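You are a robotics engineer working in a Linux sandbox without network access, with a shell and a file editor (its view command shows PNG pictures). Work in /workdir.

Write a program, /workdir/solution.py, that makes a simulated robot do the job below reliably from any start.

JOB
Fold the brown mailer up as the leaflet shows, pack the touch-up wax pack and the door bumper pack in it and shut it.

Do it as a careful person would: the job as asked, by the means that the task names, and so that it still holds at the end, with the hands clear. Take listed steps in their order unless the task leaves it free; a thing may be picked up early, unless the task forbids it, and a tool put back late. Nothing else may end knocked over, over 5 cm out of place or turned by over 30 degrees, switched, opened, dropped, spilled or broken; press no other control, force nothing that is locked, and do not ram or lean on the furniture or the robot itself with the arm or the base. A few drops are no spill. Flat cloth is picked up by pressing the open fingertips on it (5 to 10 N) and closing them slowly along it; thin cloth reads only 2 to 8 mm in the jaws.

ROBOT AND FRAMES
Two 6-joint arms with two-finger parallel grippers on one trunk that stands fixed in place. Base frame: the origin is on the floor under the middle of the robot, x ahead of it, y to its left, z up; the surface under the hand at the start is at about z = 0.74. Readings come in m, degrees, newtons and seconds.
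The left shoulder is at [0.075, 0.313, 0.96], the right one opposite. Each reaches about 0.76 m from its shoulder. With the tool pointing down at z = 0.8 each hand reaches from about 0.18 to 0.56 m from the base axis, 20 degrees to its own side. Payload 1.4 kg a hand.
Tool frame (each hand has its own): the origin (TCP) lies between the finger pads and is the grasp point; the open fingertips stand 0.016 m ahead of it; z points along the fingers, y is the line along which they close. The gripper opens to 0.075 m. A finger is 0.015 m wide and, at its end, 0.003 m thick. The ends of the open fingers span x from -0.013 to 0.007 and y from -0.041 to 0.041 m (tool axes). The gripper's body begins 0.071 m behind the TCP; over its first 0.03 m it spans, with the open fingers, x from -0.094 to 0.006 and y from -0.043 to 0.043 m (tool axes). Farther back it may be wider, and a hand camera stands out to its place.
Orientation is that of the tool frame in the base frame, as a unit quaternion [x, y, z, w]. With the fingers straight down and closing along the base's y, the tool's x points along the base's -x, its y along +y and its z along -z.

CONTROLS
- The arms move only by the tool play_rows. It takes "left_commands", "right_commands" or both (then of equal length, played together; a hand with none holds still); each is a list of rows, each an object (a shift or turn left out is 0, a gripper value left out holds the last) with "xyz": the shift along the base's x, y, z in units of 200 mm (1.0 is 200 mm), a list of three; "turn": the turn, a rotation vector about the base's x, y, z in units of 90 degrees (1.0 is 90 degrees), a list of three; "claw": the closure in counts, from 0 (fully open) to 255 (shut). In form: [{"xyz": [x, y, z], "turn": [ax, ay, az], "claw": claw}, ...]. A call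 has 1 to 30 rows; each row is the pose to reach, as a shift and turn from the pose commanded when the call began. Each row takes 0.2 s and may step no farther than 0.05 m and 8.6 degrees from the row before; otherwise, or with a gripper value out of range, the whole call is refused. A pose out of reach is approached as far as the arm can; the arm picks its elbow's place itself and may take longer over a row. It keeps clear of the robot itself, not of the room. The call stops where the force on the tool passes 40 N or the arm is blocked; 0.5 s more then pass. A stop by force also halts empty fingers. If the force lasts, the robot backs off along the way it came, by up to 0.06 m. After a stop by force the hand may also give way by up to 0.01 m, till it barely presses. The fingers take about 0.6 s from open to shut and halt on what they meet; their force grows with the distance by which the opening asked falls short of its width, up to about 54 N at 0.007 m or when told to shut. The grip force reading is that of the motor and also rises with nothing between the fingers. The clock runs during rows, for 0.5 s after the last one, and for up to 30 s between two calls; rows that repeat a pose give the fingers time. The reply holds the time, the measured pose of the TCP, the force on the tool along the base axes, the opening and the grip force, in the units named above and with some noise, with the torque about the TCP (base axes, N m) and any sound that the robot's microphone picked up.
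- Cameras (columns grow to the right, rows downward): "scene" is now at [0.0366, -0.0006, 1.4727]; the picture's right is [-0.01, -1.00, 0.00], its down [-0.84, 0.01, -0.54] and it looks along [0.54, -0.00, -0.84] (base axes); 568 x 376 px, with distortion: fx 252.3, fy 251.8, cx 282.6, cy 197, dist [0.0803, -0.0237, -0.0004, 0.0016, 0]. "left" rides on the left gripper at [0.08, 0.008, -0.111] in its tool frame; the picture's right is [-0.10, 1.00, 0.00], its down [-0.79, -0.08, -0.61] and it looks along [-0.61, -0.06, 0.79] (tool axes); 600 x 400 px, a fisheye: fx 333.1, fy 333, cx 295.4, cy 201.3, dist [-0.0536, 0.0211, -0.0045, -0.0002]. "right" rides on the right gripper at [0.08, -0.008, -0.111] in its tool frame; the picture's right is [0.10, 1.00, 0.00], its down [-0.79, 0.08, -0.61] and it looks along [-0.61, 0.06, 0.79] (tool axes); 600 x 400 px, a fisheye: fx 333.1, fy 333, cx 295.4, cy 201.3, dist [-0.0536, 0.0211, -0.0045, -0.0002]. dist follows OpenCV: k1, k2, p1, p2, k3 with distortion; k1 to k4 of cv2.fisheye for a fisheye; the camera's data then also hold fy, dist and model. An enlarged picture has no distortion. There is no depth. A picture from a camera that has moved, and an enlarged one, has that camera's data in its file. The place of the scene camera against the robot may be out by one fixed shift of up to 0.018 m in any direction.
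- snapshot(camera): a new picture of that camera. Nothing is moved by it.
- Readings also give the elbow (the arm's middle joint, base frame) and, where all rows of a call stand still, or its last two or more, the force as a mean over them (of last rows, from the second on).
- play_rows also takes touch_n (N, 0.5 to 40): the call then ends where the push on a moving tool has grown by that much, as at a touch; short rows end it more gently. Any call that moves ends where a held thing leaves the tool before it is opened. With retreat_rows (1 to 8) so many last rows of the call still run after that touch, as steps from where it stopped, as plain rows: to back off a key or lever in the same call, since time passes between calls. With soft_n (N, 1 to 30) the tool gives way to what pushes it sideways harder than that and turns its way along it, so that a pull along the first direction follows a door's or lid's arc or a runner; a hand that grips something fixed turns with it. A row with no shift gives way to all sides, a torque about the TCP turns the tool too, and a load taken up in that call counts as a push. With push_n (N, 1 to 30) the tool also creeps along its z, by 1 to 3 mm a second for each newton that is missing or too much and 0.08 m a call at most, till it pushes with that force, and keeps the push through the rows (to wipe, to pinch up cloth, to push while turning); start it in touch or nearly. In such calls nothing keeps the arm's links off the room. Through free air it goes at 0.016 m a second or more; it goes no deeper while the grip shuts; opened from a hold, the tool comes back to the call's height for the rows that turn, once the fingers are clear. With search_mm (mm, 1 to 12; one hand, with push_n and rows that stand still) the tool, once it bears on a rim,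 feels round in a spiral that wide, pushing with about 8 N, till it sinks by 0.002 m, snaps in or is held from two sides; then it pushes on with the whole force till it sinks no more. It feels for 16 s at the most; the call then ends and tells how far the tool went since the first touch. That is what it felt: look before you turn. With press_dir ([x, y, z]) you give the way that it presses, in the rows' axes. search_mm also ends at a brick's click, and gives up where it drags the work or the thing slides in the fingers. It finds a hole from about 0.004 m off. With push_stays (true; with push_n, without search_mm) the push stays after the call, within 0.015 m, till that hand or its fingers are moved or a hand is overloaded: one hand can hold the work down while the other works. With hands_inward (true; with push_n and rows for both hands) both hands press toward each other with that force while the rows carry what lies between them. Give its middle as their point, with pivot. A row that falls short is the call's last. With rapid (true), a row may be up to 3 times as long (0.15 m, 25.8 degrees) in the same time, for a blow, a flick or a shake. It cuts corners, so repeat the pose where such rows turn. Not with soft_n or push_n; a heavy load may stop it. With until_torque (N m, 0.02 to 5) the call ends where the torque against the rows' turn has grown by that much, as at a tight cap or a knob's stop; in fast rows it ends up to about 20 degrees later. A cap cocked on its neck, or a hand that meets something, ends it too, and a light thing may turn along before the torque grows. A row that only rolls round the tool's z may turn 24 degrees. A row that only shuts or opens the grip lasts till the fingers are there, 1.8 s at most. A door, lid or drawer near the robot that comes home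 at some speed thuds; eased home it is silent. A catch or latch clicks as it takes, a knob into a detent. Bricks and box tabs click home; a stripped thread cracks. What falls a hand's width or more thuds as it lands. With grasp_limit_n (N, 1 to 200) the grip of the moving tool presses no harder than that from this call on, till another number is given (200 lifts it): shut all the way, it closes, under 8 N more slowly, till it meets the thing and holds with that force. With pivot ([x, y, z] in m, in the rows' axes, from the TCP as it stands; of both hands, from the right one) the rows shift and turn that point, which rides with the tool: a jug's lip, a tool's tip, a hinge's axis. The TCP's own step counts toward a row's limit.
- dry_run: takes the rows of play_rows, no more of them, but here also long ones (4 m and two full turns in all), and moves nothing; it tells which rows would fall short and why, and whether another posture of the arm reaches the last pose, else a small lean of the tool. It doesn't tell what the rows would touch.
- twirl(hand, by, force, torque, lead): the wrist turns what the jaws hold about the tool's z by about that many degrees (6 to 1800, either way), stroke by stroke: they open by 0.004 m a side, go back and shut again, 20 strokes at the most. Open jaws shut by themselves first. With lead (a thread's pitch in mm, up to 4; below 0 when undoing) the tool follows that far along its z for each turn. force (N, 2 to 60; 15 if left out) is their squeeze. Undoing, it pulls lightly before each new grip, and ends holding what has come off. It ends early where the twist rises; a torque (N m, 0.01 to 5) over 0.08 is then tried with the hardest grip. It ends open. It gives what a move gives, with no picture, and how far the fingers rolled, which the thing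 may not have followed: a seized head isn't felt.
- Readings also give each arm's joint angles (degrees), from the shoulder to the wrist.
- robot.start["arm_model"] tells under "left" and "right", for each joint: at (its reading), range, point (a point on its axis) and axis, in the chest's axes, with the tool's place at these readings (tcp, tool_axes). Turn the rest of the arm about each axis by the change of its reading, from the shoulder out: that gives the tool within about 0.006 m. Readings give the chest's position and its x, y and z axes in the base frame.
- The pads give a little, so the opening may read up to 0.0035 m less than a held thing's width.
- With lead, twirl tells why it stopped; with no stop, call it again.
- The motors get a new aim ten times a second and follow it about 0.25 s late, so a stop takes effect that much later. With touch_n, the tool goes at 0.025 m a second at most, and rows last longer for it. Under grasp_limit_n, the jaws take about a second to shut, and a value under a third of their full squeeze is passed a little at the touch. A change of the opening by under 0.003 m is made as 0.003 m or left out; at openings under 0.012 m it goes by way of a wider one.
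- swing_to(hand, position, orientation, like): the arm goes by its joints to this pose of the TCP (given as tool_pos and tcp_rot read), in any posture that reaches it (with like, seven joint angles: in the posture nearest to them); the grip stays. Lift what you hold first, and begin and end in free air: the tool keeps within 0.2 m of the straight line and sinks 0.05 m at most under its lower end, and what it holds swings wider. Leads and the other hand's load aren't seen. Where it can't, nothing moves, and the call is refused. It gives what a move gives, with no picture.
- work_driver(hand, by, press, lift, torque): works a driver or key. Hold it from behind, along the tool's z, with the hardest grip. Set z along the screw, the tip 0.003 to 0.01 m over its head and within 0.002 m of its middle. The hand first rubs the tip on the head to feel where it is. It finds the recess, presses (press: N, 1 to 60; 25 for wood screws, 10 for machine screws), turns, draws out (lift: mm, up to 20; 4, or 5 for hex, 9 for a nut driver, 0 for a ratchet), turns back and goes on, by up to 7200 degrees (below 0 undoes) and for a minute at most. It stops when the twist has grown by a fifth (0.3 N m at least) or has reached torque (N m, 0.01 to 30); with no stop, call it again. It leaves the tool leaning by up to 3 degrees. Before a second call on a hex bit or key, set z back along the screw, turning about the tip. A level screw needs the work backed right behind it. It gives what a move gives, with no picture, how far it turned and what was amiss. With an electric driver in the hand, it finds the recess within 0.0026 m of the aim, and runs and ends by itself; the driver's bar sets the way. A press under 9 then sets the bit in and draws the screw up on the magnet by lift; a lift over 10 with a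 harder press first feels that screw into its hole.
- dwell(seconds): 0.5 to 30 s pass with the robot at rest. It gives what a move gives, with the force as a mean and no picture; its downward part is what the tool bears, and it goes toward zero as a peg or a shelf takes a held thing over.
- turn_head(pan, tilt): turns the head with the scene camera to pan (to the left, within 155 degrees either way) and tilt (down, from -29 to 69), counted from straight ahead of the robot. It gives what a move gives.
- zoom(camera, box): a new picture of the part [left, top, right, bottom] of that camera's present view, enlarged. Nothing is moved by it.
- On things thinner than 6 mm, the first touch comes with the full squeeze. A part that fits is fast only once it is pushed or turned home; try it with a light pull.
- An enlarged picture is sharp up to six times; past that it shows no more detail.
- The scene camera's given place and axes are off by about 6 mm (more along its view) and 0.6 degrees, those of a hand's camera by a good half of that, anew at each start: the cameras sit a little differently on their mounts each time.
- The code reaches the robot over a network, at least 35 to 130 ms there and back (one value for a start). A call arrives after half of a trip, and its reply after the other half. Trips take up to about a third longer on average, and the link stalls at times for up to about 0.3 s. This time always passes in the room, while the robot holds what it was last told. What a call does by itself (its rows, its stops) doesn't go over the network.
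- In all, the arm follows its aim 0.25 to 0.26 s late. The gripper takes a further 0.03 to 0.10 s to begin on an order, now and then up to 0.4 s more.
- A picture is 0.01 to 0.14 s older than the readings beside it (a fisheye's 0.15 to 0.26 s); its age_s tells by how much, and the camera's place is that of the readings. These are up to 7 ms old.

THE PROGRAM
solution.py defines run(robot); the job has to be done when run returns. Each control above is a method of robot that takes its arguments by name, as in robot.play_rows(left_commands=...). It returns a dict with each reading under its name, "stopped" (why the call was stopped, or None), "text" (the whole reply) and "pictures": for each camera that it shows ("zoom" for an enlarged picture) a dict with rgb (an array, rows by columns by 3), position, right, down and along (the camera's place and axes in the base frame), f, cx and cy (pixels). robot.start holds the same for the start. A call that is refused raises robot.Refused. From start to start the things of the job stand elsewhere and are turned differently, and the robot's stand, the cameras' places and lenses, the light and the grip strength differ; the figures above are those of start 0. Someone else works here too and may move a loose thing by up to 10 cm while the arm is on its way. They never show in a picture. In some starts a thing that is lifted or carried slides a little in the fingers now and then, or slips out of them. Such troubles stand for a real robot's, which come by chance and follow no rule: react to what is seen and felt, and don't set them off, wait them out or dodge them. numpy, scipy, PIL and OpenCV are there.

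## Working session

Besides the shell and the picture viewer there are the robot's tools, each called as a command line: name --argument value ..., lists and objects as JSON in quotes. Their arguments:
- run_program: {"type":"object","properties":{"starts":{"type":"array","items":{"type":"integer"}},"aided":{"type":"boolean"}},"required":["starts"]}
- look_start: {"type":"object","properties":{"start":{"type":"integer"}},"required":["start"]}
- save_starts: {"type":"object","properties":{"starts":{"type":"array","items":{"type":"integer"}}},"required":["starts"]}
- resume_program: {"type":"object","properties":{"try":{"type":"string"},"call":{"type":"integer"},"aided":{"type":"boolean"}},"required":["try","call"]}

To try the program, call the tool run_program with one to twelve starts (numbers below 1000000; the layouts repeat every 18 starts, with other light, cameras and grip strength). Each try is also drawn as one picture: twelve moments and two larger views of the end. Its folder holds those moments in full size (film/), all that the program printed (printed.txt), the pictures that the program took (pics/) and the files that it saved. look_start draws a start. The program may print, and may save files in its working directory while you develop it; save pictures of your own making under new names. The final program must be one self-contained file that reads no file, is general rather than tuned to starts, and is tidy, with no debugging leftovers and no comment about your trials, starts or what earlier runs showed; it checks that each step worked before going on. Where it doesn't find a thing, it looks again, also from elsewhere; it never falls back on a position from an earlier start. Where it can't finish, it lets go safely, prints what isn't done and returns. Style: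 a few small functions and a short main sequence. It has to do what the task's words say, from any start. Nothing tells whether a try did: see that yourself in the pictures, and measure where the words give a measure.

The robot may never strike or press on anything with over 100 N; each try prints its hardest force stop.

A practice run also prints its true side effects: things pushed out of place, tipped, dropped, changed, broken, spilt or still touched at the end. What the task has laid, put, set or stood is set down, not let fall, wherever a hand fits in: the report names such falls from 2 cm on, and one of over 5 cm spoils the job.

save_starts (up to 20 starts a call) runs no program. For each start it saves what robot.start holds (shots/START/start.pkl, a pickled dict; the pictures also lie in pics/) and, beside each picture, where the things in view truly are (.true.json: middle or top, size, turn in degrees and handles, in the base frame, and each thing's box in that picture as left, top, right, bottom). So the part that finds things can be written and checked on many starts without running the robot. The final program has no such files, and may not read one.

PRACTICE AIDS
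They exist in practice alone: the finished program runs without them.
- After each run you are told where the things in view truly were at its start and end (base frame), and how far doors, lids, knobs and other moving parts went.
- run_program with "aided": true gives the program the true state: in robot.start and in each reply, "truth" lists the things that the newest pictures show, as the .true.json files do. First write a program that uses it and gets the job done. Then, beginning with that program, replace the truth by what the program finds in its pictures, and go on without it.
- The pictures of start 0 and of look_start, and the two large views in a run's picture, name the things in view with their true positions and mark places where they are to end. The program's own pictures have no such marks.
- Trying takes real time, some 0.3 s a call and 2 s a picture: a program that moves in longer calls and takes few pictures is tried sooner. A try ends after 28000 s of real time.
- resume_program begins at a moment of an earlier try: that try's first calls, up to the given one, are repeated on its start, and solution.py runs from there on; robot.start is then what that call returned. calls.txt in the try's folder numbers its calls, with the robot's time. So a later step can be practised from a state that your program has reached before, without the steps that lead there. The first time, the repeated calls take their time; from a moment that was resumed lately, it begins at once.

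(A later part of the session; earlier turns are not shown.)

View /tmp/m.png

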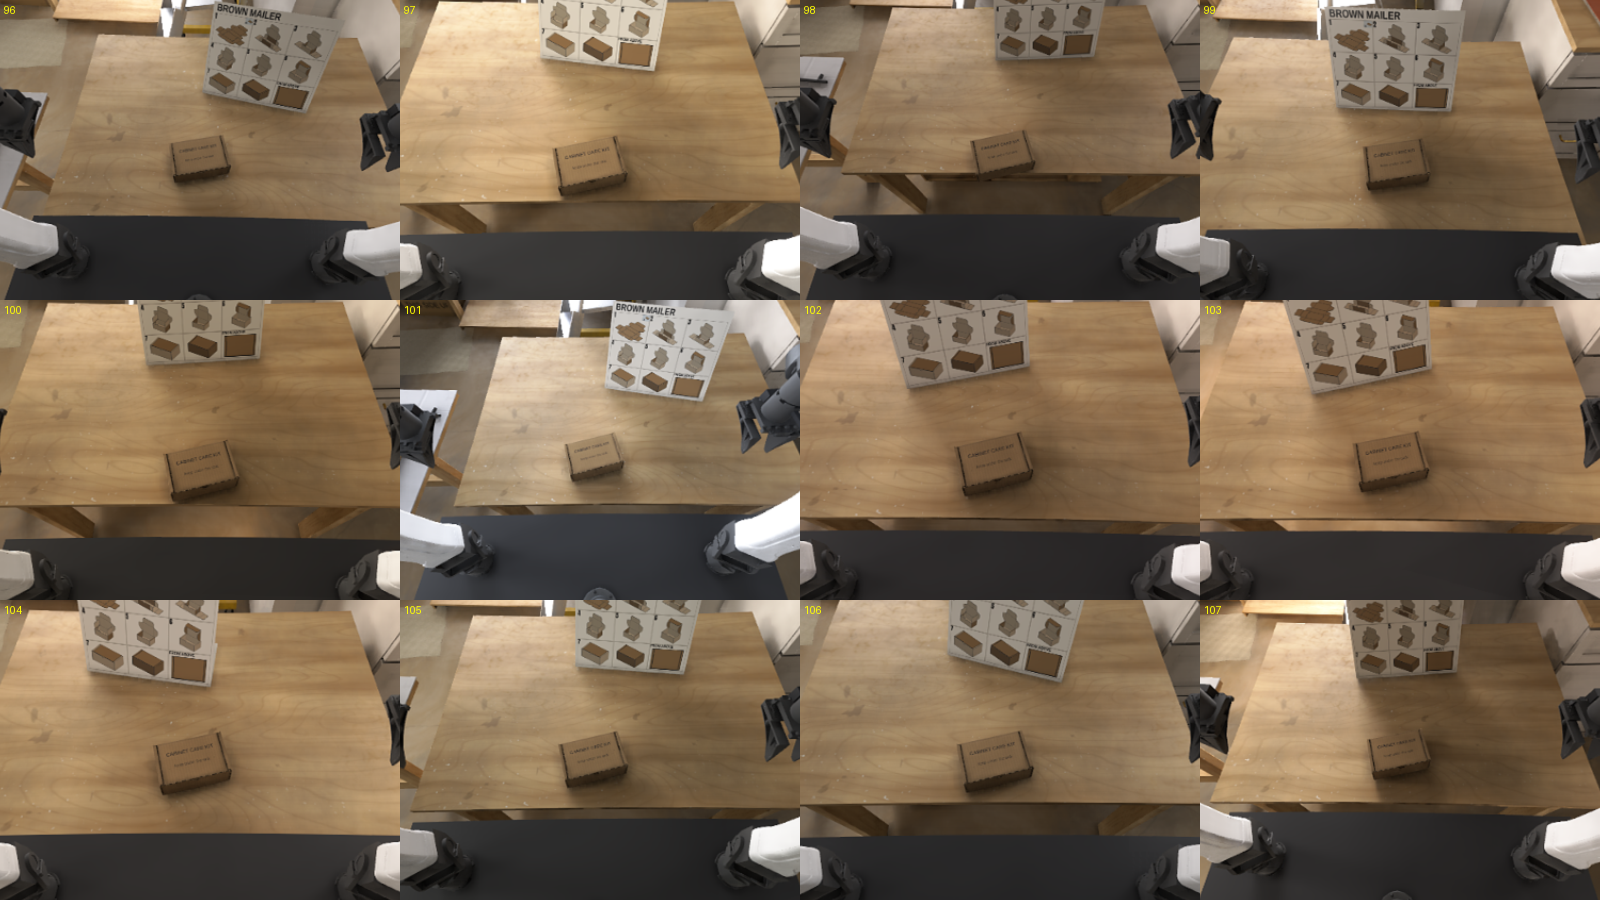

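View /workdir/runs/145_start98/film.png

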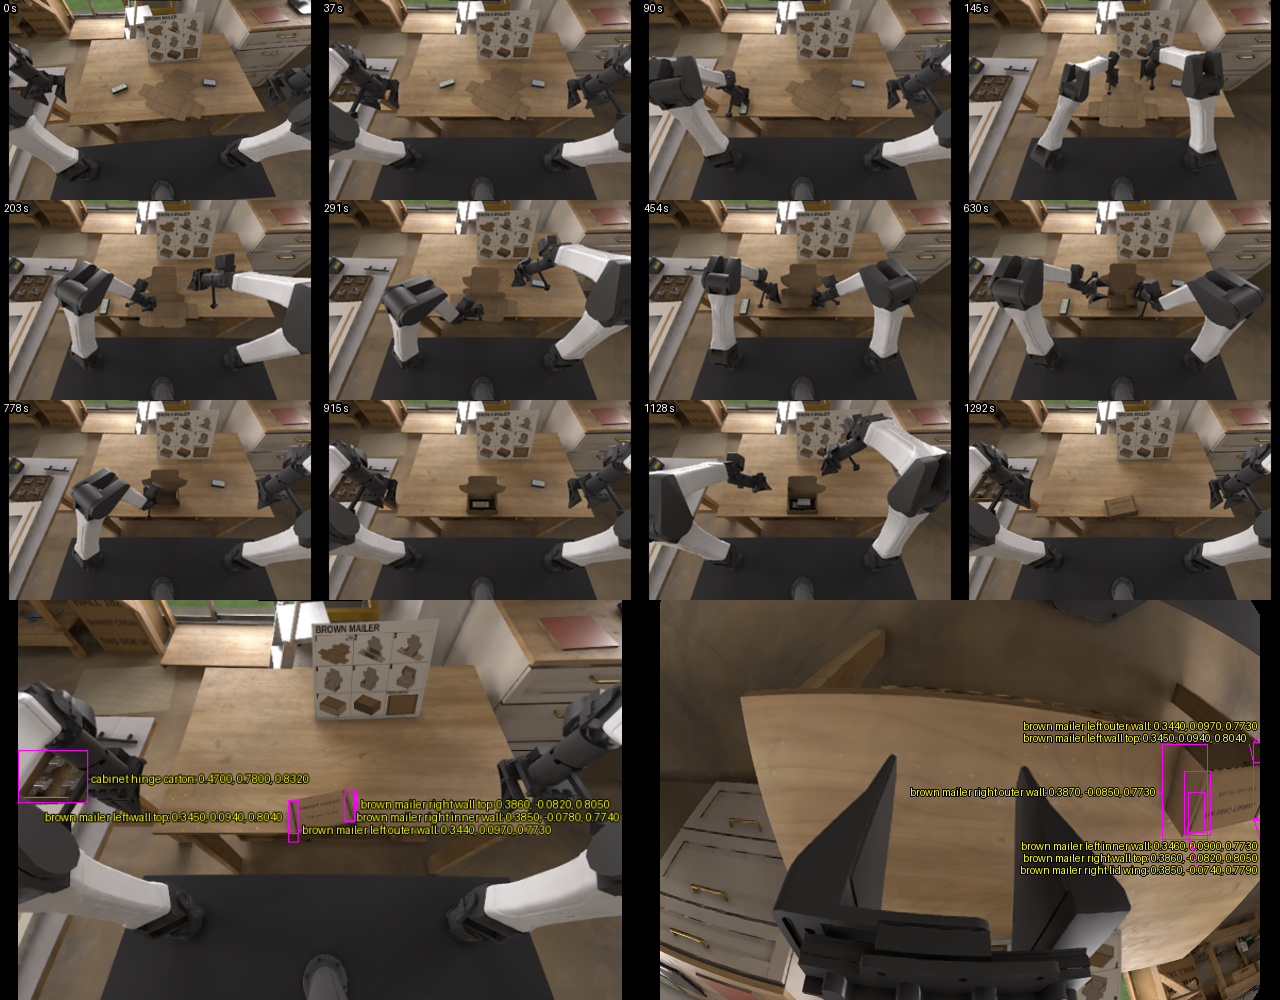

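```bash
cd /workdir && cmp core.py solution.py && cmp old/v145/core.py solution.py && echo same && wc solution.py && ls runs | tail -15 && cat src/g_pack.py
```

```text
same
 1591 10443 80812 solution.py
142_start89
143_start89
144_start89
145_start100
145_start101
145_start102
145_start103
145_start104
145_start105
145_start106
145_start107
145_start96
145_start97
145_start98
145_start99


# ---------------------------------------------------------------- the packs

Pack = namedtuple("Pack", "name length width green")
Place = namedtuple("Place", "middle yaw misfit")
PACKS = Pack("touch-up wax pack", 110, 45, True), Pack("door bumper pack", 85, 52, False)
PACK_HEIGHT = 18.0


def fit_pack(pack, cells, eye, level):
    """The place at which a pack lying on that level best casts the outline of these cells."""
    ways = np.array([(cos(angle), sin(angle)) for angle in range(0, 360, 10)])
    extents, fits = (cells @ ways.T).max(0), []
    middle = np.array([*(cells.max(0) + cells.min(0)) / 2, TABLE + level + PACK_HEIGHT / 2])
    box = (np.mgrid[:2, :2, :2].reshape(3, 8).T - 0.5) * (pack.length, pack.width, PACK_HEIGHT)
    for yaw in range(0, 180, 2):
        rays = middle + box @ spin(0, 0, yaw).T - eye
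        outline = (eye + rays * (middle[2] - eye[2]) / rays[:, 2:])[:, :2]
        shift, misfit = np.linalg.lstsq(ways, extents - (outline @ ways.T).max(0), rcond=None)[:2]
        fits.append(Place(middle + (*shift, 0), yaw, np.sqrt(misfit[0] / len(ways))))
    return min(fits, key=lambda fit: fit.misfit)


def packs_in(view, pack, worst, level=0):
    """The places where a picture seems to show the pack, known by its colour and size; the likeliest first."""
    colours, shown = top_view(view, level + PACK_HEIGHT / 2)
    red, green, blue = np.moveaxis(colours, -1, 0)
    tint = np.maximum(green, blue) - red
    tinted = shown & (tint > min(0.2, np.median(tint[shown]) + 0.25)) & ((green > blue) == pack.green)
    count, blobs = cv2.connectedComponents(cv2.dilate(np.uint8(tinted), np.ones((5, 5))))
    patches = [np.argwhere(tinted & (blobs == blob)) * TABLE_CELL + TABLE_CORNER for blob in range(1, count)]
    fits = [fit_pack(pack, cells, view.camera.origin, level) for cells in patches if len(cells) > 60]
    return sorted((fit for fit in fits if fit.misfit < worst), key=lambda fit: fit.misfit)


def hand_view(rig, arm):
    view = View(rig.call("snapshot", camera=arm.side)["pictures"][arm.side])
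    tip, axes = arm.true_pose()
    view.camera = Camera(tip + axes @ arm.mount.origin, axes @ arm.mount.axes)
    return view


def find_pack(rig, pack):
    """Looks for a pack on either half of the table and closely at what may be it; then with the hands' cameras."""
    for sign in 1, -1:
        half = scene_view(rig, [(x, sign * y, TABLE) for x in (230, 700) for y in (-60, 540)], 0)
        for rough in packs_in(half, pack, 40)[:3]:
            for place in packs_in(scene_view(rig, [rough.middle + (0, y, 0) for y in (-130, 130)], 0), pack, 7):
                return place
    for arm in rig.arms:
        for x, y in (300, 330), (400, 430), (470, 300):
            rig.move({arm: [Goal(np.array([x, arm.sign * y, 920.0]), DOWN, jaws=OPEN)]})
            for place in packs_in(hand_view(rig, arm), pack, 15):
                return place
        park(rig, arm)
    raise Trouble(f"the {pack.name} is not to be seen")


def grasp_axes(arm, place):
    """Tool axes that close across a pack, tilted along and across it no more than the reach asks for; and the tilt along it."""
    def effort(tilt, cant, roll):
        return tilt + 2.2 * cant + 9 * (posture(arm, roll=roll)[:, 1] @ arm.goal.axes[:, 1] < 0)
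    ways = product(range(0, 45, 5), (0, 6, 12), (-arm.sign * place.yaw, 180 - arm.sign * place.yaw))
    for tilt, cant, roll in sorted(ways, key=lambda way: effort(*way)):
        along, across, _ = np.sign((place.middle - arm.pivots[1]) @ posture(arm, roll=roll))
        axes = posture(arm, roll=roll) @ spin(0, along * tilt, 0) @ spin(-across * cant, 0, 0)
        if arm.reaches(place.middle, axes):
            return axes, along * tilt
    raise Trouble("a pack lies out of reach")


def wind_to(arm, goal):
    """A route to a goal on which a wide turn of the wrist goes the way round that its stops allow."""
    halfway = (arm.aim + arm.solve(goal.tip, goal.axes, arm.home)) / 2
    return [Goal((arm.goal.tip + goal.tip) / 2, arm.chain(halfway)[1], jaws=goal.jaws), goal]


def nearer_arm(rig, place):
    return rig.left if place.middle[1] > rig.shape["y"] else rig.right


def holds(arm, pack):
    return arm.jaws == 0 and abs(arm.width - pack.width + 1) < 6


def look_closely(rig, arm, pack, place):
    """Brings the open hand over a pack till its camera shows the pack where it is expected; returns that place."""
    for _ in range(4):
        axes, _ = grasp_axes(arm, place)
        rig.move({arm: wind_to(arm, Goal(place.middle - 75 * axes[:, 2], axes, jaws=OPEN))})
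        expected, place = place, next(iter(packs_in(hand_view(rig, arm), pack, 25)), None)
        if not place or np.linalg.norm(place.middle - expected.middle) > 130:
            raise Trouble(f"the {pack.name} is no longer there")
        lined_up = grasp_axes(arm, place)[0][:, 1] @ axes[:, 1] > cos(18)
        if lined_up and place.misfit < 7 and np.linalg.norm(place.middle - expected.middle) < 25:
            return place
    raise Trouble(f"the {pack.name} can't be made out")


def pick_pack(rig, arm, pack, place):
    """Lowers the fingers on either side of a pack till they touch the table, and takes it from a little above."""
    place = look_closely(rig, arm, pack, place)
    axes, arm.tilt = grasp_axes(arm, place)
    cant = abs(axes[2, 1])
    middle = place.middle + cant * OPEN / 2 * UP
    rig.move({arm: [Goal(middle + 30 * UP, axes), Goal(middle, axes)]}, 8)
    if arm.true_pose()[0][2] > middle[2] + 6:
        raise Trouble(f"a finger came down on the {pack.name}")
    rig.move({arm: [Goal(middle - 13 * UP, axes, -3 * UP)]}, 6)
    rig.move({arm: [Goal(middle * (1, 1, 0) + (arm.true_pose()[0][2] + 6 - 22 * cant) * UP, axes)] * 3}, 8)
    rig.move({arm: [arm.goal._replace(jaws=0)] * 6}, grasp_limit_n=12)
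    carry_pack(rig, arm, pack, [arm.goal._replace(tip=arm.goal.tip + 16 * UP)], 10)


def carry_pack(rig, arm, pack, route, pace):
    rig.move({arm: route}, pace)
    if not holds(arm, pack):
        raise Trouble(f"the {pack.name} is not in the fingers")


def release_pack(rig, arm, pack):
    rig.move({arm: [arm.goal._replace(force=0 * UP, jaws=pack.width + 8)] * 4}, grasp_limit_n=200)


def lay_aside(rig, arm, pack):
    """Sets the pack in the hand down on a spot in easy reach and clear of the card."""
    def merit(spot):
        clearance = np.linalg.norm(card - spot, axis=1).min()
        return 100 * arm.reaches(spot, axes) + min(clearance, 90) - 0.2 * np.linalg.norm(spot[:2] - (400, arm.sign * 370))
    card, axes = placed_marks(rig.shape, rig.overview.camera.origin).points, DOWN @ spin(0, arm.tilt, 0)
    spot = max((np.array([x, arm.sign * y, TABLE]) for x in (380, 420, 460) for y in (370, 410, 450)), key=merit)
    carry_pack(rig, arm, pack, [Goal(spot + max(arm.goal.tip[2] - TABLE, 35) * UP, axes)], 15)
    rig.move({arm: [Goal(spot + 12 * UP, axes), Goal(spot + 4 * UP, axes, -2 * UP)]}, 6)
    release_pack(rig, arm, pack)
    draw_back(rig, arm)


def put_in_box(rig, arm, pack, level):
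    """Lowers the pack between the lid and the front wall onto that level; its low edge lands well on the pack below."""
    def inside(u, v, height, pitch, press=0):
        return rig.goal((u, arm.sign * v, height), posture(arm, 0, pitch, 0, 90), -press * UP, None)
    u = 17 if level > CARD else 9
    carry_pack(rig, arm, pack, wind_to(arm, inside(-5, 260, 30, 16)), 20)
    carry_pack(rig, arm, pack, [inside(-5, 200, 100, 16), inside(-5, 8, 100, 16)], 20)
    lowering = [inside(3, 8, 62, 16), inside(u - 3, 8, level + 28, 14), inside(u, 8, level + 15, 12), inside(u, 8, level + 11, 12, 1)]
    rig.move({arm: lowering}, 6)
    release_pack(rig, arm, pack)
    rig.move({arm: [inside(u - 5, 8, level + 35, 14), inside(-3, 8, 100, 16)]}, 8)
    rig.move({arm: [inside(-10, 200, 150, 16)]})


def clear_pack(rig, pack, place):
    arm = nearer_arm(rig, place)
    pick_pack(rig, arm, pack, place)
    lay_aside(rig, arm, pack)


def stow_pack(rig, pack, level):
    """Puts a pack in the box, or, if it lies too far off for an upright grasp, nearer by."""
    place = find_pack(rig, pack)
    arm = nearer_arm(rig, place)
    pick_pack(rig, arm, pack, place)
    if abs(arm.tilt) > 10:
        lay_aside(rig, arm, pack)
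    else:
        put_in_box(rig, arm, pack, level)


def lies_in_box(rig, pack, level):
    """Whether the pack shows between the walls, flat or not."""
    places = packs_in(shape_view(rig, [rig.shape], 0), pack, 25, level)
    spots = [(place.middle - on_table(rig.shape, 0 * UP)) @ spin(0, 0, rig.shape["yaw"]) for place in places]
    return any(abs(u) < 50 and abs(v) < 70 for u, v, _ in spots)
```

```bash
cd /workdir && cat runs/145_start98/printed.txt | tail -30; grep -n "out of reach\|joint" runs/145_start98/calls.txt | head -30; wc -l runs/145_start98/calls.txt
```

```text
stow_pack: a move was cut short (out of reach)
stow_pack: a move was cut short (out of reach)
stow_pack: a move was cut short (out of reach)
stow_pack: a move was cut short (out of reach)
The mailer is folded, packed and shut.
694 runs/145_start98/calls.txt
```

```bash
cd /workdir && head -3 runs/145_start98/calls.txt | cut -c1-300; grep -n "snapshot" runs/145_start98/calls.txt | cut -c1-120 | head -60; ls runs/145_start98; cat src/b_*.py | head -230
```

```text
1 1.5 s play_rows
2 2.3 s swing_to
3 3.1 s swing_to
5:5 4.3 s snapshot
9:9 13.2 s snapshot
11:11 15.3 s snapshot
13:13 16.8 s snapshot
15:15 18.5 s snapshot
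17:17 20.2 s snapshot
19:19 22.5 s snapshot
21:21 24.5 s snapshot
23:23 27.0 s snapshot
25:25 30.7 s snapshot
27:27 32.4 s snapshot
30:30 39.6 s snapshot
32:32 41.7 s snapshot
34:34 43.2 s snapshot
36:36 45.0 s snapshot
38:38 46.7 s snapshot
40:40 49.0 s snapshot
42:42 51.1 s snapshot
44:44 53.6 s snapshot
46:46 57.3 s snapshot
48:48 59.0 s snapshot
55:55 74.4 s snapshot
350:350 808.0 s snapshot
369:369 845.0 s snapshot
407:407 881.8 s snapshot
446:446 919.7 s snapshot
521:521 986.2 s snapshot
601:601 1056.7 s snapshot
calls.txt
film
film.png
pics
printed.txt
solution.py


# ---------------------------------------------------------------- pictures

Camera = namedtuple("Camera", "origin axes")
WORTH = np.array([0.6, 1, 3, 1.5, 0.6, 0])


def shifted(camera, change, pivot):
    """The camera shifted by change[:3] and turned by change[3:] about the pivot."""
    turn = spin(*change[3:])
    return Camera(pivot + turn @ (camera.origin - pivot) + change[:3], turn @ camera.axes)


class View:
    """A picture with its lens and the camera's place."""

    def __init__(self, picture):
        self.picture = picture
        self.camera = Camera(np.array(picture["position"]) * 1e3,
                             np.array([picture["right"], picture["down"], picture["along"]]).T)
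        self.colours = cv2.GaussianBlur(np.log(picture["rgb"].astype(np.float32) + 8), (0, 0), 0.7)
        self.masks = np.zeros_like(self.colours[..., :2])

    def project(self, points, camera=None):
        camera, lens = camera or self.camera, self.picture
        x, y, z = np.moveaxis((points - camera.origin) @ camera.axes, -1, 0)
        k = lens.get("dist", np.zeros(5))
        if lens.get("model") == "fisheye":
            radius = np.hypot(x, y) + 1e-9
            angle = np.minimum(np.arctan2(radius, z), 1.4)
            gain = angle * np.polyval([k[3], k[2], k[1], k[0], 1], angle ** 2) / radius
            x, y = x * gain, y * gain
        else:
            x, y = x / z, y / z
            square = x * x + y * y
            gain = np.polyval([k[4], k[1], k[0], 1], square) + 2 * (k[2] * y + k[3] * x)
            x, y = x * gain + k[3] * square, y * gain + k[2] * square
        return np.stack([lens["f"] * x + lens["cx"], lens.get("fy", lens["f"]) * y + lens["cy"]], -1)

    def sample(self, pixels, image=None):
        image = self.colours if image is None else image
        grid = pixels.reshape(-1, pixels.shape[-2], 2).astype(np.float32)
        values = cv2.remap(image, grid, None, cv2.INTER_LINEAR, borderMode=cv2.BORDER_REPLICATE)
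        return values.reshape(pixels.shape[:-1] + image.shape[2:])

    def shows(self, pixels, margin=3):
        return ((pixels > margin) & (pixels < np.array(self.colours.shape[1::-1]) - 1 - margin)).all(-1)

    def mask_strangers(self, card_pixels):
        """Marks what is not brown: near something dark and grey (an arm), and grey at all."""
        soft = cv2.blur(self.colours, (3, 3))
        warmth, light = soft[..., 0] - soft[..., 2], soft[..., 1]
        card_warmth, card_light = self.sample(card_pixels[None], np.dstack([warmth, light]))[0].T
        brown = np.percentile(card_warmth, 70)
        grey = cv2.morphologyEx(np.uint8(warmth < 0.45 * brown), cv2.MORPH_OPEN, np.ones((9, 9)))
        dark = cv2.dilate(grey & (light < np.median(card_light[card_warmth >= brown])), np.ones((7, 7)))
        self.masks = np.dstack([dark, grey]).astype(np.float32)


def cross_sections(view, marks, camera, reach):
    """For each mark: its pixel, its normal there, px per mm along that, and a strip of pixels across it."""
    points, halves, normals, _ = marks
    middle, start, end, beside = view.project(np.array([points, points - halves, points + halves, points + normals]), camera)
    along = 0.42 * (end - start)
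    across = unit(along)[:, ::-1] * (1, -1)
    scale = (across * (beside - middle)).sum(1)
    across *= np.where(scale < 0, -1, 1)[:, None]
    strips = (middle[:, None, None] + along[:, None, None] * np.linspace(-1, 1, 10)[:, None, None]
              + across[:, None, None] * np.arange(-reach, reach + 1)[:, None])
    return middle, across, abs(scale), strips


def card_evidence(view, marks, camera, reach):
    """How clearly each mark of the card shows at each offset across it, and how clearly it could."""
    middle, across, scale, strips = cross_sections(view, marks, camera, reach + 10)
    samples, kinds = view.sample(strips), marks.kinds
    colours, (dark, grey) = samples.mean(1), np.moveaxis(view.sample(strips, view.masks).mean(1), -1, 0)
    slope = gaussian_filter1d(colours, 0.8, axis=1, order=1)
    strength = np.hypot(slope.mean(-1), 1.5 * (slope[..., 0] - slope[..., 2])) / 0.04 * np.roll(grey < 0.3, 4, 1)
    ripple = gaussian_filter1d(np.diff(samples[..., 0], axis=1).std(1), 1, axis=1) / 0.12
    strength[kinds == FOLD] /= 1 + 4 * ripple[kinds == FOLD] ** 2
    light, apart = colours[kinds == FLUTES].mean(-1), round(1 + view.picture["f"] / 280)
    groove = np.minimum(np.roll(light, apart, 1), np.roll(light, -apart, 1)) - light
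    strength[kinds == FLUTES] = np.maximum(groove, 0) / 0.35 + 0.7 * ripple[kinds == FLUTES]
    width = np.clip(np.where(kinds == SLOT, 2.4, 1.7) * scale, 1, 5)
    for size in 1, 1.4, 2, 2.8, 4, 5.6:
        lines = np.isin(kinds, (CREASE, SLOT)) & (abs(np.log(width / size)) <= 0.18)
        valley = gaussian_filter1d(colours[lines].mean(-1), size, axis=1, order=2, truncate=5) * size ** 2
        strength[lines] = np.maximum(valley, 0) / np.where(kinds == SLOT, 0.3, 0.025)[lines, None] * (grey[lines] < 0.9)
    length = np.linalg.norm(strips[:, 0, 0] - strips[:, -1, 0], axis=1)
    weight = np.minimum(1, length / 12) * np.clip(scale / 0.4, kinds >= FLUTES, 1) * WORTH[kinds]
    weight = weight[:, None] * view.shows(strips).all(1) * (dark < 0.05)
    return middle, across, (strength ** 2 / (1 + strength ** 2) * weight)[:, 10:-10], weight[:, reach + 10]


def finger_evidence(view, marks, camera, reach):
    """How clearly the picture brightens outward across each mark of a finger's outline."""
    middle, across, _, strips = cross_sections(view, marks, camera, reach)
    slope = gaussian_filter1d(np.exp(view.sample(strips)[..., 0]).mean(1), 0.8, axis=1, order=1).clip(0) / 10
    return middle, across, slope / np.sqrt(1 + slope ** 2), np.ones(len(slope))


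def nearest_peaks(evidence, tolerance):
    """The offset and weight of each row's best peak, favouring those within the tolerance of the middle."""
    reach = evidence.shape[1] // 2
    before, here, after = evidence[:, :-2], evidence[:, 1:-1], evidence[:, 2:]
    offsets = np.arange(1 - reach, reach)
    weights = here * (here >= before) * (here > after) * np.exp(-0.5 * (offsets / tolerance) ** 2)
    exact = offsets + np.clip((after - before) / (2 * (2 * here - before - after) + 1e-6), -0.5, 0.5)
    best = np.arange(len(here)), weights.argmax(1)
    return exact[best], weights[best]


def sensitivity(view, model, values, middle, across):
    """How far each mark moves across itself for a unit of each of the model's values."""
    moved = [model(values + step) for step in np.eye(len(values)) * 0.01]
    return np.array([((view.project(marks.points, camera) - middle) * across).sum(1) for marks, camera in moved]).T / 0.01


def search(view, model, values, spread, reach, evidence_of=card_evidence):
    """Roughly the values, within the spread, with which model(values) = (marks, camera) meets the picture."""
    middle, across, evidence, _ = evidence_of(view, *model(values), reach)
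    near = view.shows(middle, -40)
    slopes = sensitivity(view, model, values, middle, across)[near]
    evidence = (evidence - cv2.blur(evidence, (31, 1)))[near]
    random = np.random.default_rng(0)
    guesses = random.normal(size=(15000, len(values))) * spread
    for blur in 6, 5, 4, 3, 2.5, 2:
        offsets = np.clip(np.rint(guesses @ slopes.T).astype(int) + reach, 0, 2 * reach)
        scores = gaussian_filter1d(evidence, blur, axis=1)[np.arange(len(evidence)), offsets].sum(1)
        scores -= 0.15 * ((guesses / spread) ** 2).sum(1)
        best = guesses[np.argsort(-scores)[:100]]
        guesses = np.vstack([best, np.repeat(best, 30, 0) + random.normal(size=(3000, len(values))) * spread * blur / 20])
    return values + best[0]


Fit = namedtuple("Fit", "values information support")


def refine(view, model, values, spread, evidence_of=card_evidence, tolerances=(5, 4, 3, 2, 2, 2), expected=None):
    """The exact values near the given ones, and how well each mark then shows."""
    prior, start = np.diag(1 / np.asarray(spread, float) ** 2), values if expected is None else expected
    for tolerance in tolerances:
        middle, across, evidence, _ = evidence_of(view, *model(values), int(2.5 * tolerance) + 1)
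        offsets, weights = nearest_peaks(evidence, tolerance)
        slopes, step = sensitivity(view, model, values, middle, across), np.zeros(len(values))
        for _ in range(4):
            trust = weights / ((tolerance / 2) ** 2 + (offsets - slopes @ step) ** 2)
            information = slopes.T @ (slopes * trust[:, None]) + prior
            step = np.linalg.solve(information, slopes.T @ (trust * offsets) - prior @ (values - start))
        values = values + step
    return Fit(values, information, weights * np.exp(-offsets ** 2 / 2))
```

```bash
cd /workdir && ls src; cat x_whole.py; cat mk.sh; cat sm.sh; cat src/i_*.py | tail -90
```

```text
a_model.py
b_sight.py
c_arm.py
d_calib.py
dev.py
e_steps.py
f_fold.py
g_pack.py
h_shut.py
i_main.py
STOP='none'; PEEK={}; FINE=('F','B','rt','ri','ro','lt','li','lo')
experiment=whole
#!/bin/bash
# ./mk.sh [checkpoint files or NNN_K:CALL]
cd /workdir; cat src/[a-i]_*.py > core.py
{ cat core.py src/dev.py xc.py x.py; echo "CHECKPOINTS=["
for a in "$@"; do f=$a; if [[ $a == *:* ]]; then r=${a%%:*}; f=$(ls runs/${r%%_*}_start${r##*_}/ck_$(printf %03d ${a##*:})_*.pkl | head -1); fi; echo "'$(base64 -w0 $f)',"; done; echo "]"; } > solution.py
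python3 -m py_compile solution.py
#!/bin/bash
# ./sm.sh NNN: one line per start: repeated actions, troubles, outcome
for r in $(ls -d runs/$1_*); do echo "## ${r#runs/}: $(grep -E "^==|TROUBLE|GAVE|DONE|Error|passed its|blocked" $r/log.txt | sed -E 's/== //; s/\(the readings.*//; s/; the commanded.*//; s/a move was cut short.*//; s/play_rows stopped in row//; s/the force on the tool passed its limit at//; s/_(front_wall|back_wall|box|side|pack|lid)//' | tr '\n' ' ' | cut -c1-${W:-800})"; done
    """Moves the mailer till it is near the x, y and yaw at which the next step is in reach."""
    target = dict(zip(("x", "y", "yaw"), stand))
    for _ in range(2 * TRIES):
        misses = np.array([target[name] - rig.shape[name] for name in target])
        if (abs(misses) < stand.slack).all():
            return
        attempt(rig, carry_box if rig.shape["front wall"] > 60 else slide, target)
        ways = [dict(zip(target, stand[:3] - short * misses)) for short in (0.1, 0.4, 1)]
        survey(rig, ways, slip=12)
    raise Trouble("the mailer won't be moved into reach")


def fold(rig, action, arms, stand, creases, failures=()):
    """Repeats an action till its creases are seen bent far enough. Each crease has its least and its usual angle."""
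    for tries in range(TRIES + 1):
        if all(rig.shape[name] >= least for name, (least, _) in creases.items()):
            return
        if tries < TRIES:
            bring_to(rig, stand)
            certain = attempt(rig, action, *arms)
            if certain:
                survey(rig, [certain])
            else:
                worked = {name: usual for name, (least, usual) in creases.items() if not 0 < least <= rig.shape[name]}
                survey(rig, [worked, *failures, {}], [name for name in worked if name in PANELS])
    raise Trouble(f"folding the {[*creases][0]} did not work")


def clear_table(rig):
    """Moves the packs that lie where the side flaps will be."""
    for pack in PACKS:
        for _ in range(TRIES):
            place = find_pack(rig, pack)
            if abs(place.middle[1]) - (pack.length * abs(sin(place.yaw)) + pack.width * abs(cos(place.yaw))) / 2 > 265:
                break
            attempt(rig, clear_pack, pack, place)
            survey(rig)


def fold_box(rig):
    lying = placed_marks(rig.shape, rig.overview.camera.origin).points[:, 0]
    near = Stand(np.clip(max(min(lying.max() - 270, 350), lying.min() + 65), 295, 362), 0, 0, (12, 25, 5))
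    fold(rig, lift_lid, (), near, {"back wall": (22, 37), "right lid wing": (-9, 30)}, [{"right lid wing": 20}])
    fold(rig, bend_back_wall, (), near, {"back wall": (62, 79), "right lid wing": (-9, 30)})
    fold(rig, crack_front_wall, (), FOR_TIPPING, {"front wall": (17, 25), "back wall": (0, 75), "right lid wing": (-9, 13)})
    fold(rig, bend_front_wall, (), FOR_FRONT_WALL, {"front wall": (68, 83)})
    ears = {arm: {f"{arm.side} {end} ear": (LEAST_EAR, 87) for end in ("front", "back")} for arm in rig.arms}
    for arm in rig.right, rig.left:
        fold(rig, fold_ears, [arm], FOR_EARS, ears[arm])
    for arm in rig.right, rig.left:
        outer, top, inner = side_panels(arm)
        fold(rig, fold_ears, [arm], FOR_EARS, ears[arm])
        fold(rig, raise_side, [arm], FOR_SIDES, {outer: (32, 46), top: (-9, 8)}, [{top: 20}])
        unlatched = [{outer: a, top: b, inner: c, "front wall": 84, "back wall": 84} for a, b, c in ((90, 70, 109), (54, 48, 64), (51, 45, 5))]
        fold(rig, roll_side, [arm], FOR_SIDES, {f"{arm.side} tabs": (True, False)}, unlatched)


def fill_box(rig):
    for layer, pack in enumerate(PACKS):
        level = CARD + layer * PACK_HEIGHT
        for _ in range(TRIES + 1):
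            bring_to(rig, FOR_FLAPS)
            attempt(rig, stow_pack, pack, level)
            survey(rig)
            if lies_in_box(rig, pack, level):
                break
        else:
            raise Trouble(f"the {pack.name} is not in the box")


def shut_box(rig):
    for arm in rig.arms:
        fold(rig, fold_wing, [arm], FOR_FLAPS, {f"{arm.side} lid wing": (85, 90)})
    fold(rig, fold_tuck, (), FOR_SHUTTING, {"tuck flap": (30, 46), "lid": (-20, 2)}, [{"tuck flap": 10, "lid": 30}])
    ajar = [{"lid": lid, "tuck flap": tuck} for lid, tuck in ((70, 103), (50, 64), (35, 64), (20, 64))]
    fold(rig, shut_lid, (), FOR_SHUTTING, {"lid": (85, 90), "tuck flap": (0, 88)}, ajar)


def run(robot):
    rig = Rig(robot)
    try:
        calibrate(rig)
        clear_table(rig)
        fold_box(rig)
        fill_box(rig)
        shut_box(rig)
        print("The mailer is folded, packed and shut.")
    except Trouble as trouble:
        print(f"The job is not done: {trouble}.")
        back_off(rig)
```

```bash
cd /workdir && sed -n 435,680p runs/145_start98/calls.txt | awk '{printf "%s:%s:%s ", $1,$2,substr($4,1,4)}'; echo; cat src/c_arm.py
```

```text
435:910.7:play 436:911.5:play 437:912.3:play 438:914.5:play 439:915.3:swin 440:915.4:zoom 441:915.7:zoom 442:915.8:zoom 443:915.9:zoom 444:916.0:zoom 445:919.6:play 446:919.7:snap 447:923.1:play 448:924.1:play 449:924.9:play 450:925.7:play 451:926.5:play 452:927.4:play 453:928.2:play 454:929.0:play 455:929.8:play 456:930.6:play 457:931.4:play 458:932.2:play 459:933.0:play 460:933.9:play 461:934.7:play 462:935.5:play 463:936.3:play 464:937.1:play 465:937.9:play 466:938.9:play 467:939.8:play 468:940.6:play 469:941.4:play 470:942.3:play 471:943.1:play 472:943.9:play 473:944.7:play 474:945.5:play 475:946.4:play 476:947.2:play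 477:948.0:play 478:948.8:play 479:949.6:play 480:950.4:play 481:951.2:play 482:952.1:play 483:952.9:play 484:953.7:play 485:954.5:play 486:955.3:play 487:956.1:play 488:956.9:play 489:957.8:play 490:958.6:play 491:959.4:play 492:960.2:play 493:961.0:play 494:961.8:play 495:962.6:play 496:963.4:play 497:964.3:play 498:965.1:play 499:965.9:play 500:966.7:play 501:967.5:play 502:968.3:play 503:969.1:play 504:970.0:play 505:971.6:play 506:972.4:play 507:974.0:play 508:974.8:play 509:975.6:play 510:977.3:play 511:978.1:play 512:978.9:play 513:980.9:play 514:981.7:swin 515:981.8:zoom 516:982.0:zoom 517:982.1:zoom 518:982.3:zoom 519:982.4:zoom 520:986.1:play 521:986.2:snap 522:989.8:play 523:990.7:play 524:991.7:play 525:992.5:play 526:993.3:play 527:994.1:play 528:994.9:play 529:995.7:play 530:996.5:play 531:997.4:play 532:998.2:play 533:999.0:play 534:999.8:play 535:1000.6:play 536:1001.4:play 537:1002.2:play 538:1003.0:play 539:1004.0:play 540:1004.8:play 541:1005.6:play 542:1006.5:play 543:1007.3:play 544:1008.1:play 545:1008.9:play 546:1009.7:play 547:1010.5:play 548:1011.3:play 549:1012.1:play 550:1012.9:play 551:1013.8:play 552:1014.6:play 553:1015.4:play 554:1016.2:play 555:1017.0:play 556:1017.8:play 557:1018.6:play 558:1019.4:play 559:1020.2:play 560:1021.0:play 561:1021.8:play 562:1022.6:play 563:1023.4:play 564:1024.2:play 565:1025.1:play 566:1025.9:play 567:1026.7:play 568:1027.5:play 569:1028.3:play 570:1029.1:play 571:1029.9:play 572:1030.7:play 573:1031.5:play 574:1032.3:play 575:1033.2:play 576:1034.0:play 577:1034.8:play 578:1035.6:play 579:1036.4:play 580:1037.2:play 581:1038.0:play 582:1038.8:play 583:1039.7:play 584:1040.5:play 585:1041.3:play 586:1042.9:play 587:1043.7:play 588:1045.4:play 589:1046.2:play 590:1047.8:play 591:1048.6:play 592:1049.5:play 593:1051.5:play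 594:1052.3:swin 595:1052.4:zoom 596:1052.7:zoom 597:1052.8:zoom 598:1052.9:zoom 599:1053.0:zoom 600:1056.7:play 601:1056.7:snap 602:1059.4:play 603:1060.8:play 604:1062.2:play 605:1065.8:play 606:1066.8:play 607:1069.8:play 608:1073.4:play 609:1076.8:play 610:1078.2:play 611:1080.8:play 612:1082.8:play 613:1086.9:play 614:1087.0:zoom 615:1087.2:zoom 616:1091.7:play 617:1093.5:play 618:1095.3:play 619:1096.3:play 620:1101.3:play 621:1102.9:play 622:1104.1:play 623:1105.3:play 624:1106.5:play 625:1107.7:play 626:1108.9:play 627:1110.1:play 628:1111.3:play 629:1112.3:play 630:1120.8:dwel 631:1123.1:play 632:1124.9:play 633:1127.9:play 634:1132.7:play 635:1132.8:zoom 636:1138.5:play 637:1140.3:play 638:1142.5:play 639:1143.5:play 640:1148.3:play 641:1149.9:play 642:1150.9:play 643:1151.9:play 644:1153.1:play 645:1154.3:play 646:1155.5:play 647:1156.7:play 648:1157.9:play 649:1159.0:play 650:1167.6:dwel 651:1169.8:play 652:1171.6:play 653:1174.6:play 654:1179.5:play 655:1179.6:zoom 656:1184.8:play 657:1186.8:play 658:1188.6:play 659:1190.2:play 660:1193.4:play 661:1198.0:play 662:1198.1:zoom 663:1201.5:play 664:1205.5:play 665:1210.3:play 666:1212.1:play 667:1214.2:play 668:1215.0:play 669:1220.7:play 670:1229.3:dwel 671:1231.7:play 672:1235.1:play 673:1236.9:play 674:1242.7:play 675:1242.8:zoom 676:1247.5:play 677:1251.3:play 678:1256.1:play 679:1257.7:play 680:1261.4:play 


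# ---------------------------------------------------------------- arms

Goal = namedtuple("Goal", "tip axes force jaws lever", defaults=(np.zeros(3), None, 0))
JOINTS = [0, 1, 3, 4, 5, 6]
TIP = 16.0
PALM = 87.0
OPEN = 75.0
DOWN = spin(0, 180, 0)
STIFFNESS = np.radians([80, 80, 80, 10, 10, 10])
FRICTION = np.array([0.27, 0.65, 0.53, 0.42, 0.42, 0.38])
MOST_GIVE = 17.5
FLEX = np.array([0.12, 0.12, 0.15, 0.3, 0.5, 0.5])


class Arm:
    """An arm's joints: what they read, how far that is off, and what to command so that the fingertips arrive."""

    def __init__(self, side, start):
        model, chest = start["arm_model"][side], np.array(start["chest axes"]).T
        self.side, self.sign = side, SIDES[side]
        self.home, self.limits = np.array(model["at"])[JOINTS], np.array(model["range"])[JOINTS]
        self.pivots = (np.array(model["point"])[JOINTS] @ chest.T + start["chest position"]) * 1e3
        self.shafts = unit(np.array(model["axis"])[JOINTS] @ chest.T)
        self.axes = Rotation.from_matrix(chest @ np.array(model["tool_axes"]).T).as_matrix()
        self.tip = (chest @ model["tcp"] + start["chest position"]) * 1e3 + TIP * self.axes[:, 2]
        self.offsets, self.joints, self.jaws, self.tilt = np.zeros(6), self.home, OPEN, 0
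        self.read(start)
        self.restart()

    def read(self, reply):
        self.read_axes = Rotation.from_quat(reply[f"{self.side}_tcp_rot"]).as_matrix()
        self.read_tip = np.array(reply[f"{self.side}_tool_pos"]) * 1e3 + TIP * self.read_axes[:, 2]
        self.joints = self.solve(self.read_tip, self.read_axes, np.array(reply[f"{self.side}_joint angles"])[JOINTS])
        self.width, self.squeeze = reply[f"{self.side}_grip_width"] * 1e3, reply[f"{self.side}_gripper_force"]

    def restart(self):
        """Takes the place where the arm stands as the one that it was sent to, which holds only roughly."""
        self.command, self.aim, self.drift = Goal(self.read_tip, self.read_axes), self.joints, np.zeros(6)
        self.goal, self.adrift = Goal(*self.true_pose()), True

    def chain(self, joints):
        """Fingertip, tool axes, and each joint's pivot and shaft."""
        turn, shift, pivots, shafts = np.eye(3), np.zeros(3), [], []
        for pivot, shaft, angle in zip(self.pivots, self.shafts, joints - self.home):
            pivots.append(turn @ pivot + shift)
            shafts.append(turn @ shaft)
            turn = turn @ spin(*shaft * angle)
            shift = pivots[-1] - turn @ pivot
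        return turn @ self.tip + shift, turn @ self.axes, np.array(pivots), np.array(shafts)

    def solve(self, tip, axes, joints):
        for _ in range(60):
            at, turned, pivots, shafts = self.chain(joints)
            miss = np.r_[tip - at, 4 * turn_between(turned, axes)]
            if np.linalg.norm(miss) < 0.02:
                break
            slopes = np.vstack([np.radians(np.cross(shafts, at - pivots)).T, 4 * shafts.T])
            step = np.linalg.solve(slopes.T @ slopes + 0.01 * np.eye(6), slopes.T @ miss)
            joints = joints + step * min(1, 15 / abs(step).max())
            joints[2] = max(joints[2], 28)
        return joints

    def reaches(self, tip, axes):
        """Whether the arm gets there with a bent elbow and no joint at its stop."""
        joints = self.solve(tip, axes, self.home)
        inside = (joints > self.limits[:, 0] + 8) & (joints < self.limits[:, 1] - 8)
        return inside.all() and joints[2] > 48 and np.linalg.norm(self.chain(joints)[0] - tip) < 1

    def torques(self, joints, force, lever=0):
        """The joint torques (N m) that carry the arm's weight, and those that exert a force so far behind the fingertip."""
        tip, axes, pivots, shafts = self.chain(joints)
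        centres = [pivots[0], *(pivots[1:4] + pivots[2:5]) / 2, pivots[5], tip + axes @ (-30, 0, -116)]
        weights = np.array([0, 9.8, 9.8, 3.9, 3.9, 7.8])
        moments = [weights[k:] @ (centres[k:] - pivots[k]) for k in range(6)]
        return ((shafts * np.cross(moments, (0, 0, 1))).sum(1) / 1e3,
                (shafts * np.cross(tip - lever * axes[:, 2] - pivots, force)).sum(1) / 1e3)

    def bend(self, joints):
        """By how much the true joint angles exceed those that are read."""
        return self.offsets - FLEX * self.torques(joints, np.zeros(3))[0]

    def true_pose(self, joints=None):
        joints = self.joints if joints is None else joints
        return self.chain(joints + self.bend(joints))[:2]

    def lead(self, goal):
        """The pose to command for a goal: ahead of it by the joints' friction and by the give under the force."""
        bend = self.bend(self.aim)
        aim = self.solve(goal.tip, goal.axes, self.aim + bend) - bend
        self.drift = np.clip(self.drift + (aim - self.aim) / 0.1, -1, 1)
        self.aim, self.goal = aim, goal
        give = self.torques(aim, goal.force, goal.lever)[1] / STIFFNESS
        give *= MOST_GIVE / max(MOST_GIVE, np.linalg.norm(give @ self.chain(aim)[3]))
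        return Goal(*self.chain(aim + self.drift * FRICTION + give)[:2], jaws=goal.jaws)

    def rows(self, commands):
        """The rows of one call that leads through the commanded poses."""
        (tip, axes, *_), self.command = self.command, commands[-1]
        rows = []
        for command in commands:
            shift = command.tip - tip - TIP * (command.axes - axes)[:, 2]
            rows.append({"xyz": (shift / 200).tolist(), "turn": (turn_between(axes, command.axes) / 90).tolist()})
            if command.jaws is not None:
                rows[-1]["claw"], self.jaws = int(round(255 * (1 - command.jaws / OPEN))), command.jaws
        return rows


def between(start, end, count):
    """Evenly spaced goals after start, up to end."""
    turn = turn_between(start.axes, end.axes)
    opening = end.jaws if start.jaws is None else start.jaws
    return [Goal(start.tip + part * (end.tip - start.tip), spin(*part * turn) @ start.axes,
                 start.force + part * (end.force - start.force),
                 None if end.jaws is None else opening + part * (end.jaws - opening), end.lever)
            for part in np.arange(1, count + 1) / count]


def in_step(routes, pace, swing):
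    """Goals along the arms' routes, as many for each, at most pace (mm) and swing (degrees) apart."""
    def rows_needed(start, end):
        way = np.linalg.norm(end.tip - start.tip) + 2 * np.linalg.norm(end.force - start.force)
        return int(np.ceil(max(1, way / pace, np.linalg.norm(turn_between(start.axes, end.axes)) / swing)))
    paths = {arm: [] for arm in routes}
    for leg in range(1, max(map(len, routes.values()))):
        ends = {arm: (route[min(leg, len(route)) - 1], route[min(leg, len(route) - 1)]) for arm, route in routes.items()}
        count = max(rows_needed(*pair) for pair in ends.values())
        for arm, pair in ends.items():
            paths[arm] += between(*pair, count)
    return paths


class Rig:
    """The robot, its two arms and what is known of the mailer."""

    def __init__(self, robot):
        self.robot = robot
        self.arms = self.left, self.right = Arm("left", robot.start), Arm("right", robot.start)
        self.shape, self.clicks = {}, 0

    def call(self, name, **arguments):
        try:
            reply = getattr(self.robot, name)(**arguments)
        except self.robot.Refused as refusal:
            raise Trouble(f"{name} was refused ({refusal})") from refusal
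        self.clicks += reply["text"].count("click")
        for arm in self.arms:
            if f"{arm.side}_tool_pos" in reply:
                arm.read(reply)
        return reply

    def move(self, routes, pace=30, **options):
        """Leads the arms through their goals together; it goes on after a slip or a row that falls just short."""
        paths = in_step({arm: [arm.goal, *route] for arm, route in routes.items()}, pace, min(5.5, pace / 2))
        paths = {arm: [*map(arm.lead, path)] for arm, path in paths.items()}
        resting = {arm: Goal(arm.read_tip, arm.read_axes) for arm in self.arms if arm not in routes}
        while any(paths.values()):
            paths = in_step({arm: [arm.command, *path] for arm, path in paths.items()}, 45, 8)
            reply = self.call("play_rows", **{f"{arm.side}_commands": arm.rows(path[:30]) for arm, path in paths.items()}, **options)
            slipped = re.search(r"row (\d+).*left the tool", reply["stopped"] or "")
            short = re.search(r"(\w+) hand out of reach.*?row (\d+).*short by ([\d.]+) m and ([\d.]+) deg", reply["text"])
            if slipped:
                paths = {arm: paths.get(arm, [])[int(slipped[1]) - 1:] or [arm.command] for arm in self.arms}
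                for arm in self.arms:
                    arm.command, arm.adrift = resting.get(arm, Goal(arm.read_tip, arm.read_axes)), True
            elif short and not reply["stopped"] and float(short[3]) < 0.016 and float(short[4]) < 8:
                for arm, path in paths.items():
                    arm.command, paths[arm] = path[int(short[2]) - 1], path[int(short[2]):]
                    if arm.side == short[1]:
                        arm.command, arm.adrift = Goal(arm.read_tip, arm.read_axes), True
            elif reply["stopped"] or "out of reach" in reply["text"]:
                for arm in self.arms if reply["stopped"] else routes:
                    arm.restart()
                raise Trouble(f"a move was cut short ({reply['stopped'] or 'out of reach'})")
            else:
                paths = {arm: path[30:] for arm, path in paths.items()}

    def swing(self, arm, goal):
        """Sends an arm to a goal by its joints, after which its commanded pose is exactly known."""
        arm.aim = arm.home
        tip, axes = arm.lead(goal)[:2]
        reply = self.call("swing_to", hand=arm.side, position=((tip - TIP * axes[:, 2]) / 1e3).tolist(),
                          orientation=Rotation.from_matrix(axes).as_quat().tolist(), like=np.insert(arm.aim, 2, 0).tolist())
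        arm.command, arm.adrift = Goal(tip, axes), False
        if reply["stopped"]:
            arm.restart()
            raise Trouble(f"a swing was cut short ({reply['stopped']})")

    def goal(self, tip, axes, force=(0, 0, 0), jaws=0):
        """A goal given in the mailer's frame."""
        yaw = spin(0, 0, self.shape["yaw"])
        return Goal(yaw @ tip + (self.shape["x"], self.shape["y"], TABLE), yaw @ axes, yaw @ force, jaws)

    def other(self, arm):
        return self.right if arm is self.left else self.left

    def place_of(self, arm):
        """Where an arm's fingertips are in the mailer's frame."""
        tip = arm.true_pose()[0]
        return (tip - (self.shape["x"], self.shape["y"], TABLE)) @ spin(0, 0, self.shape["yaw"])


def posture(arm, lean=0, pitch=0, turn=0, roll=0):
    """Tool axes: the wrist pitched toward the robot, leaned out to its own side and then swung to the front.

    The gripper's bulky side faces away from the robot; a roll of 90 turns it toward the other arm.
    """
    return (spin(0, 0, arm.sign * turn) @ spin(-arm.sign * lean, 0, 0) @ spin(0, -pitch, 0) @ DOWN
            @ spin(0, 0, arm.sign * roll))
```

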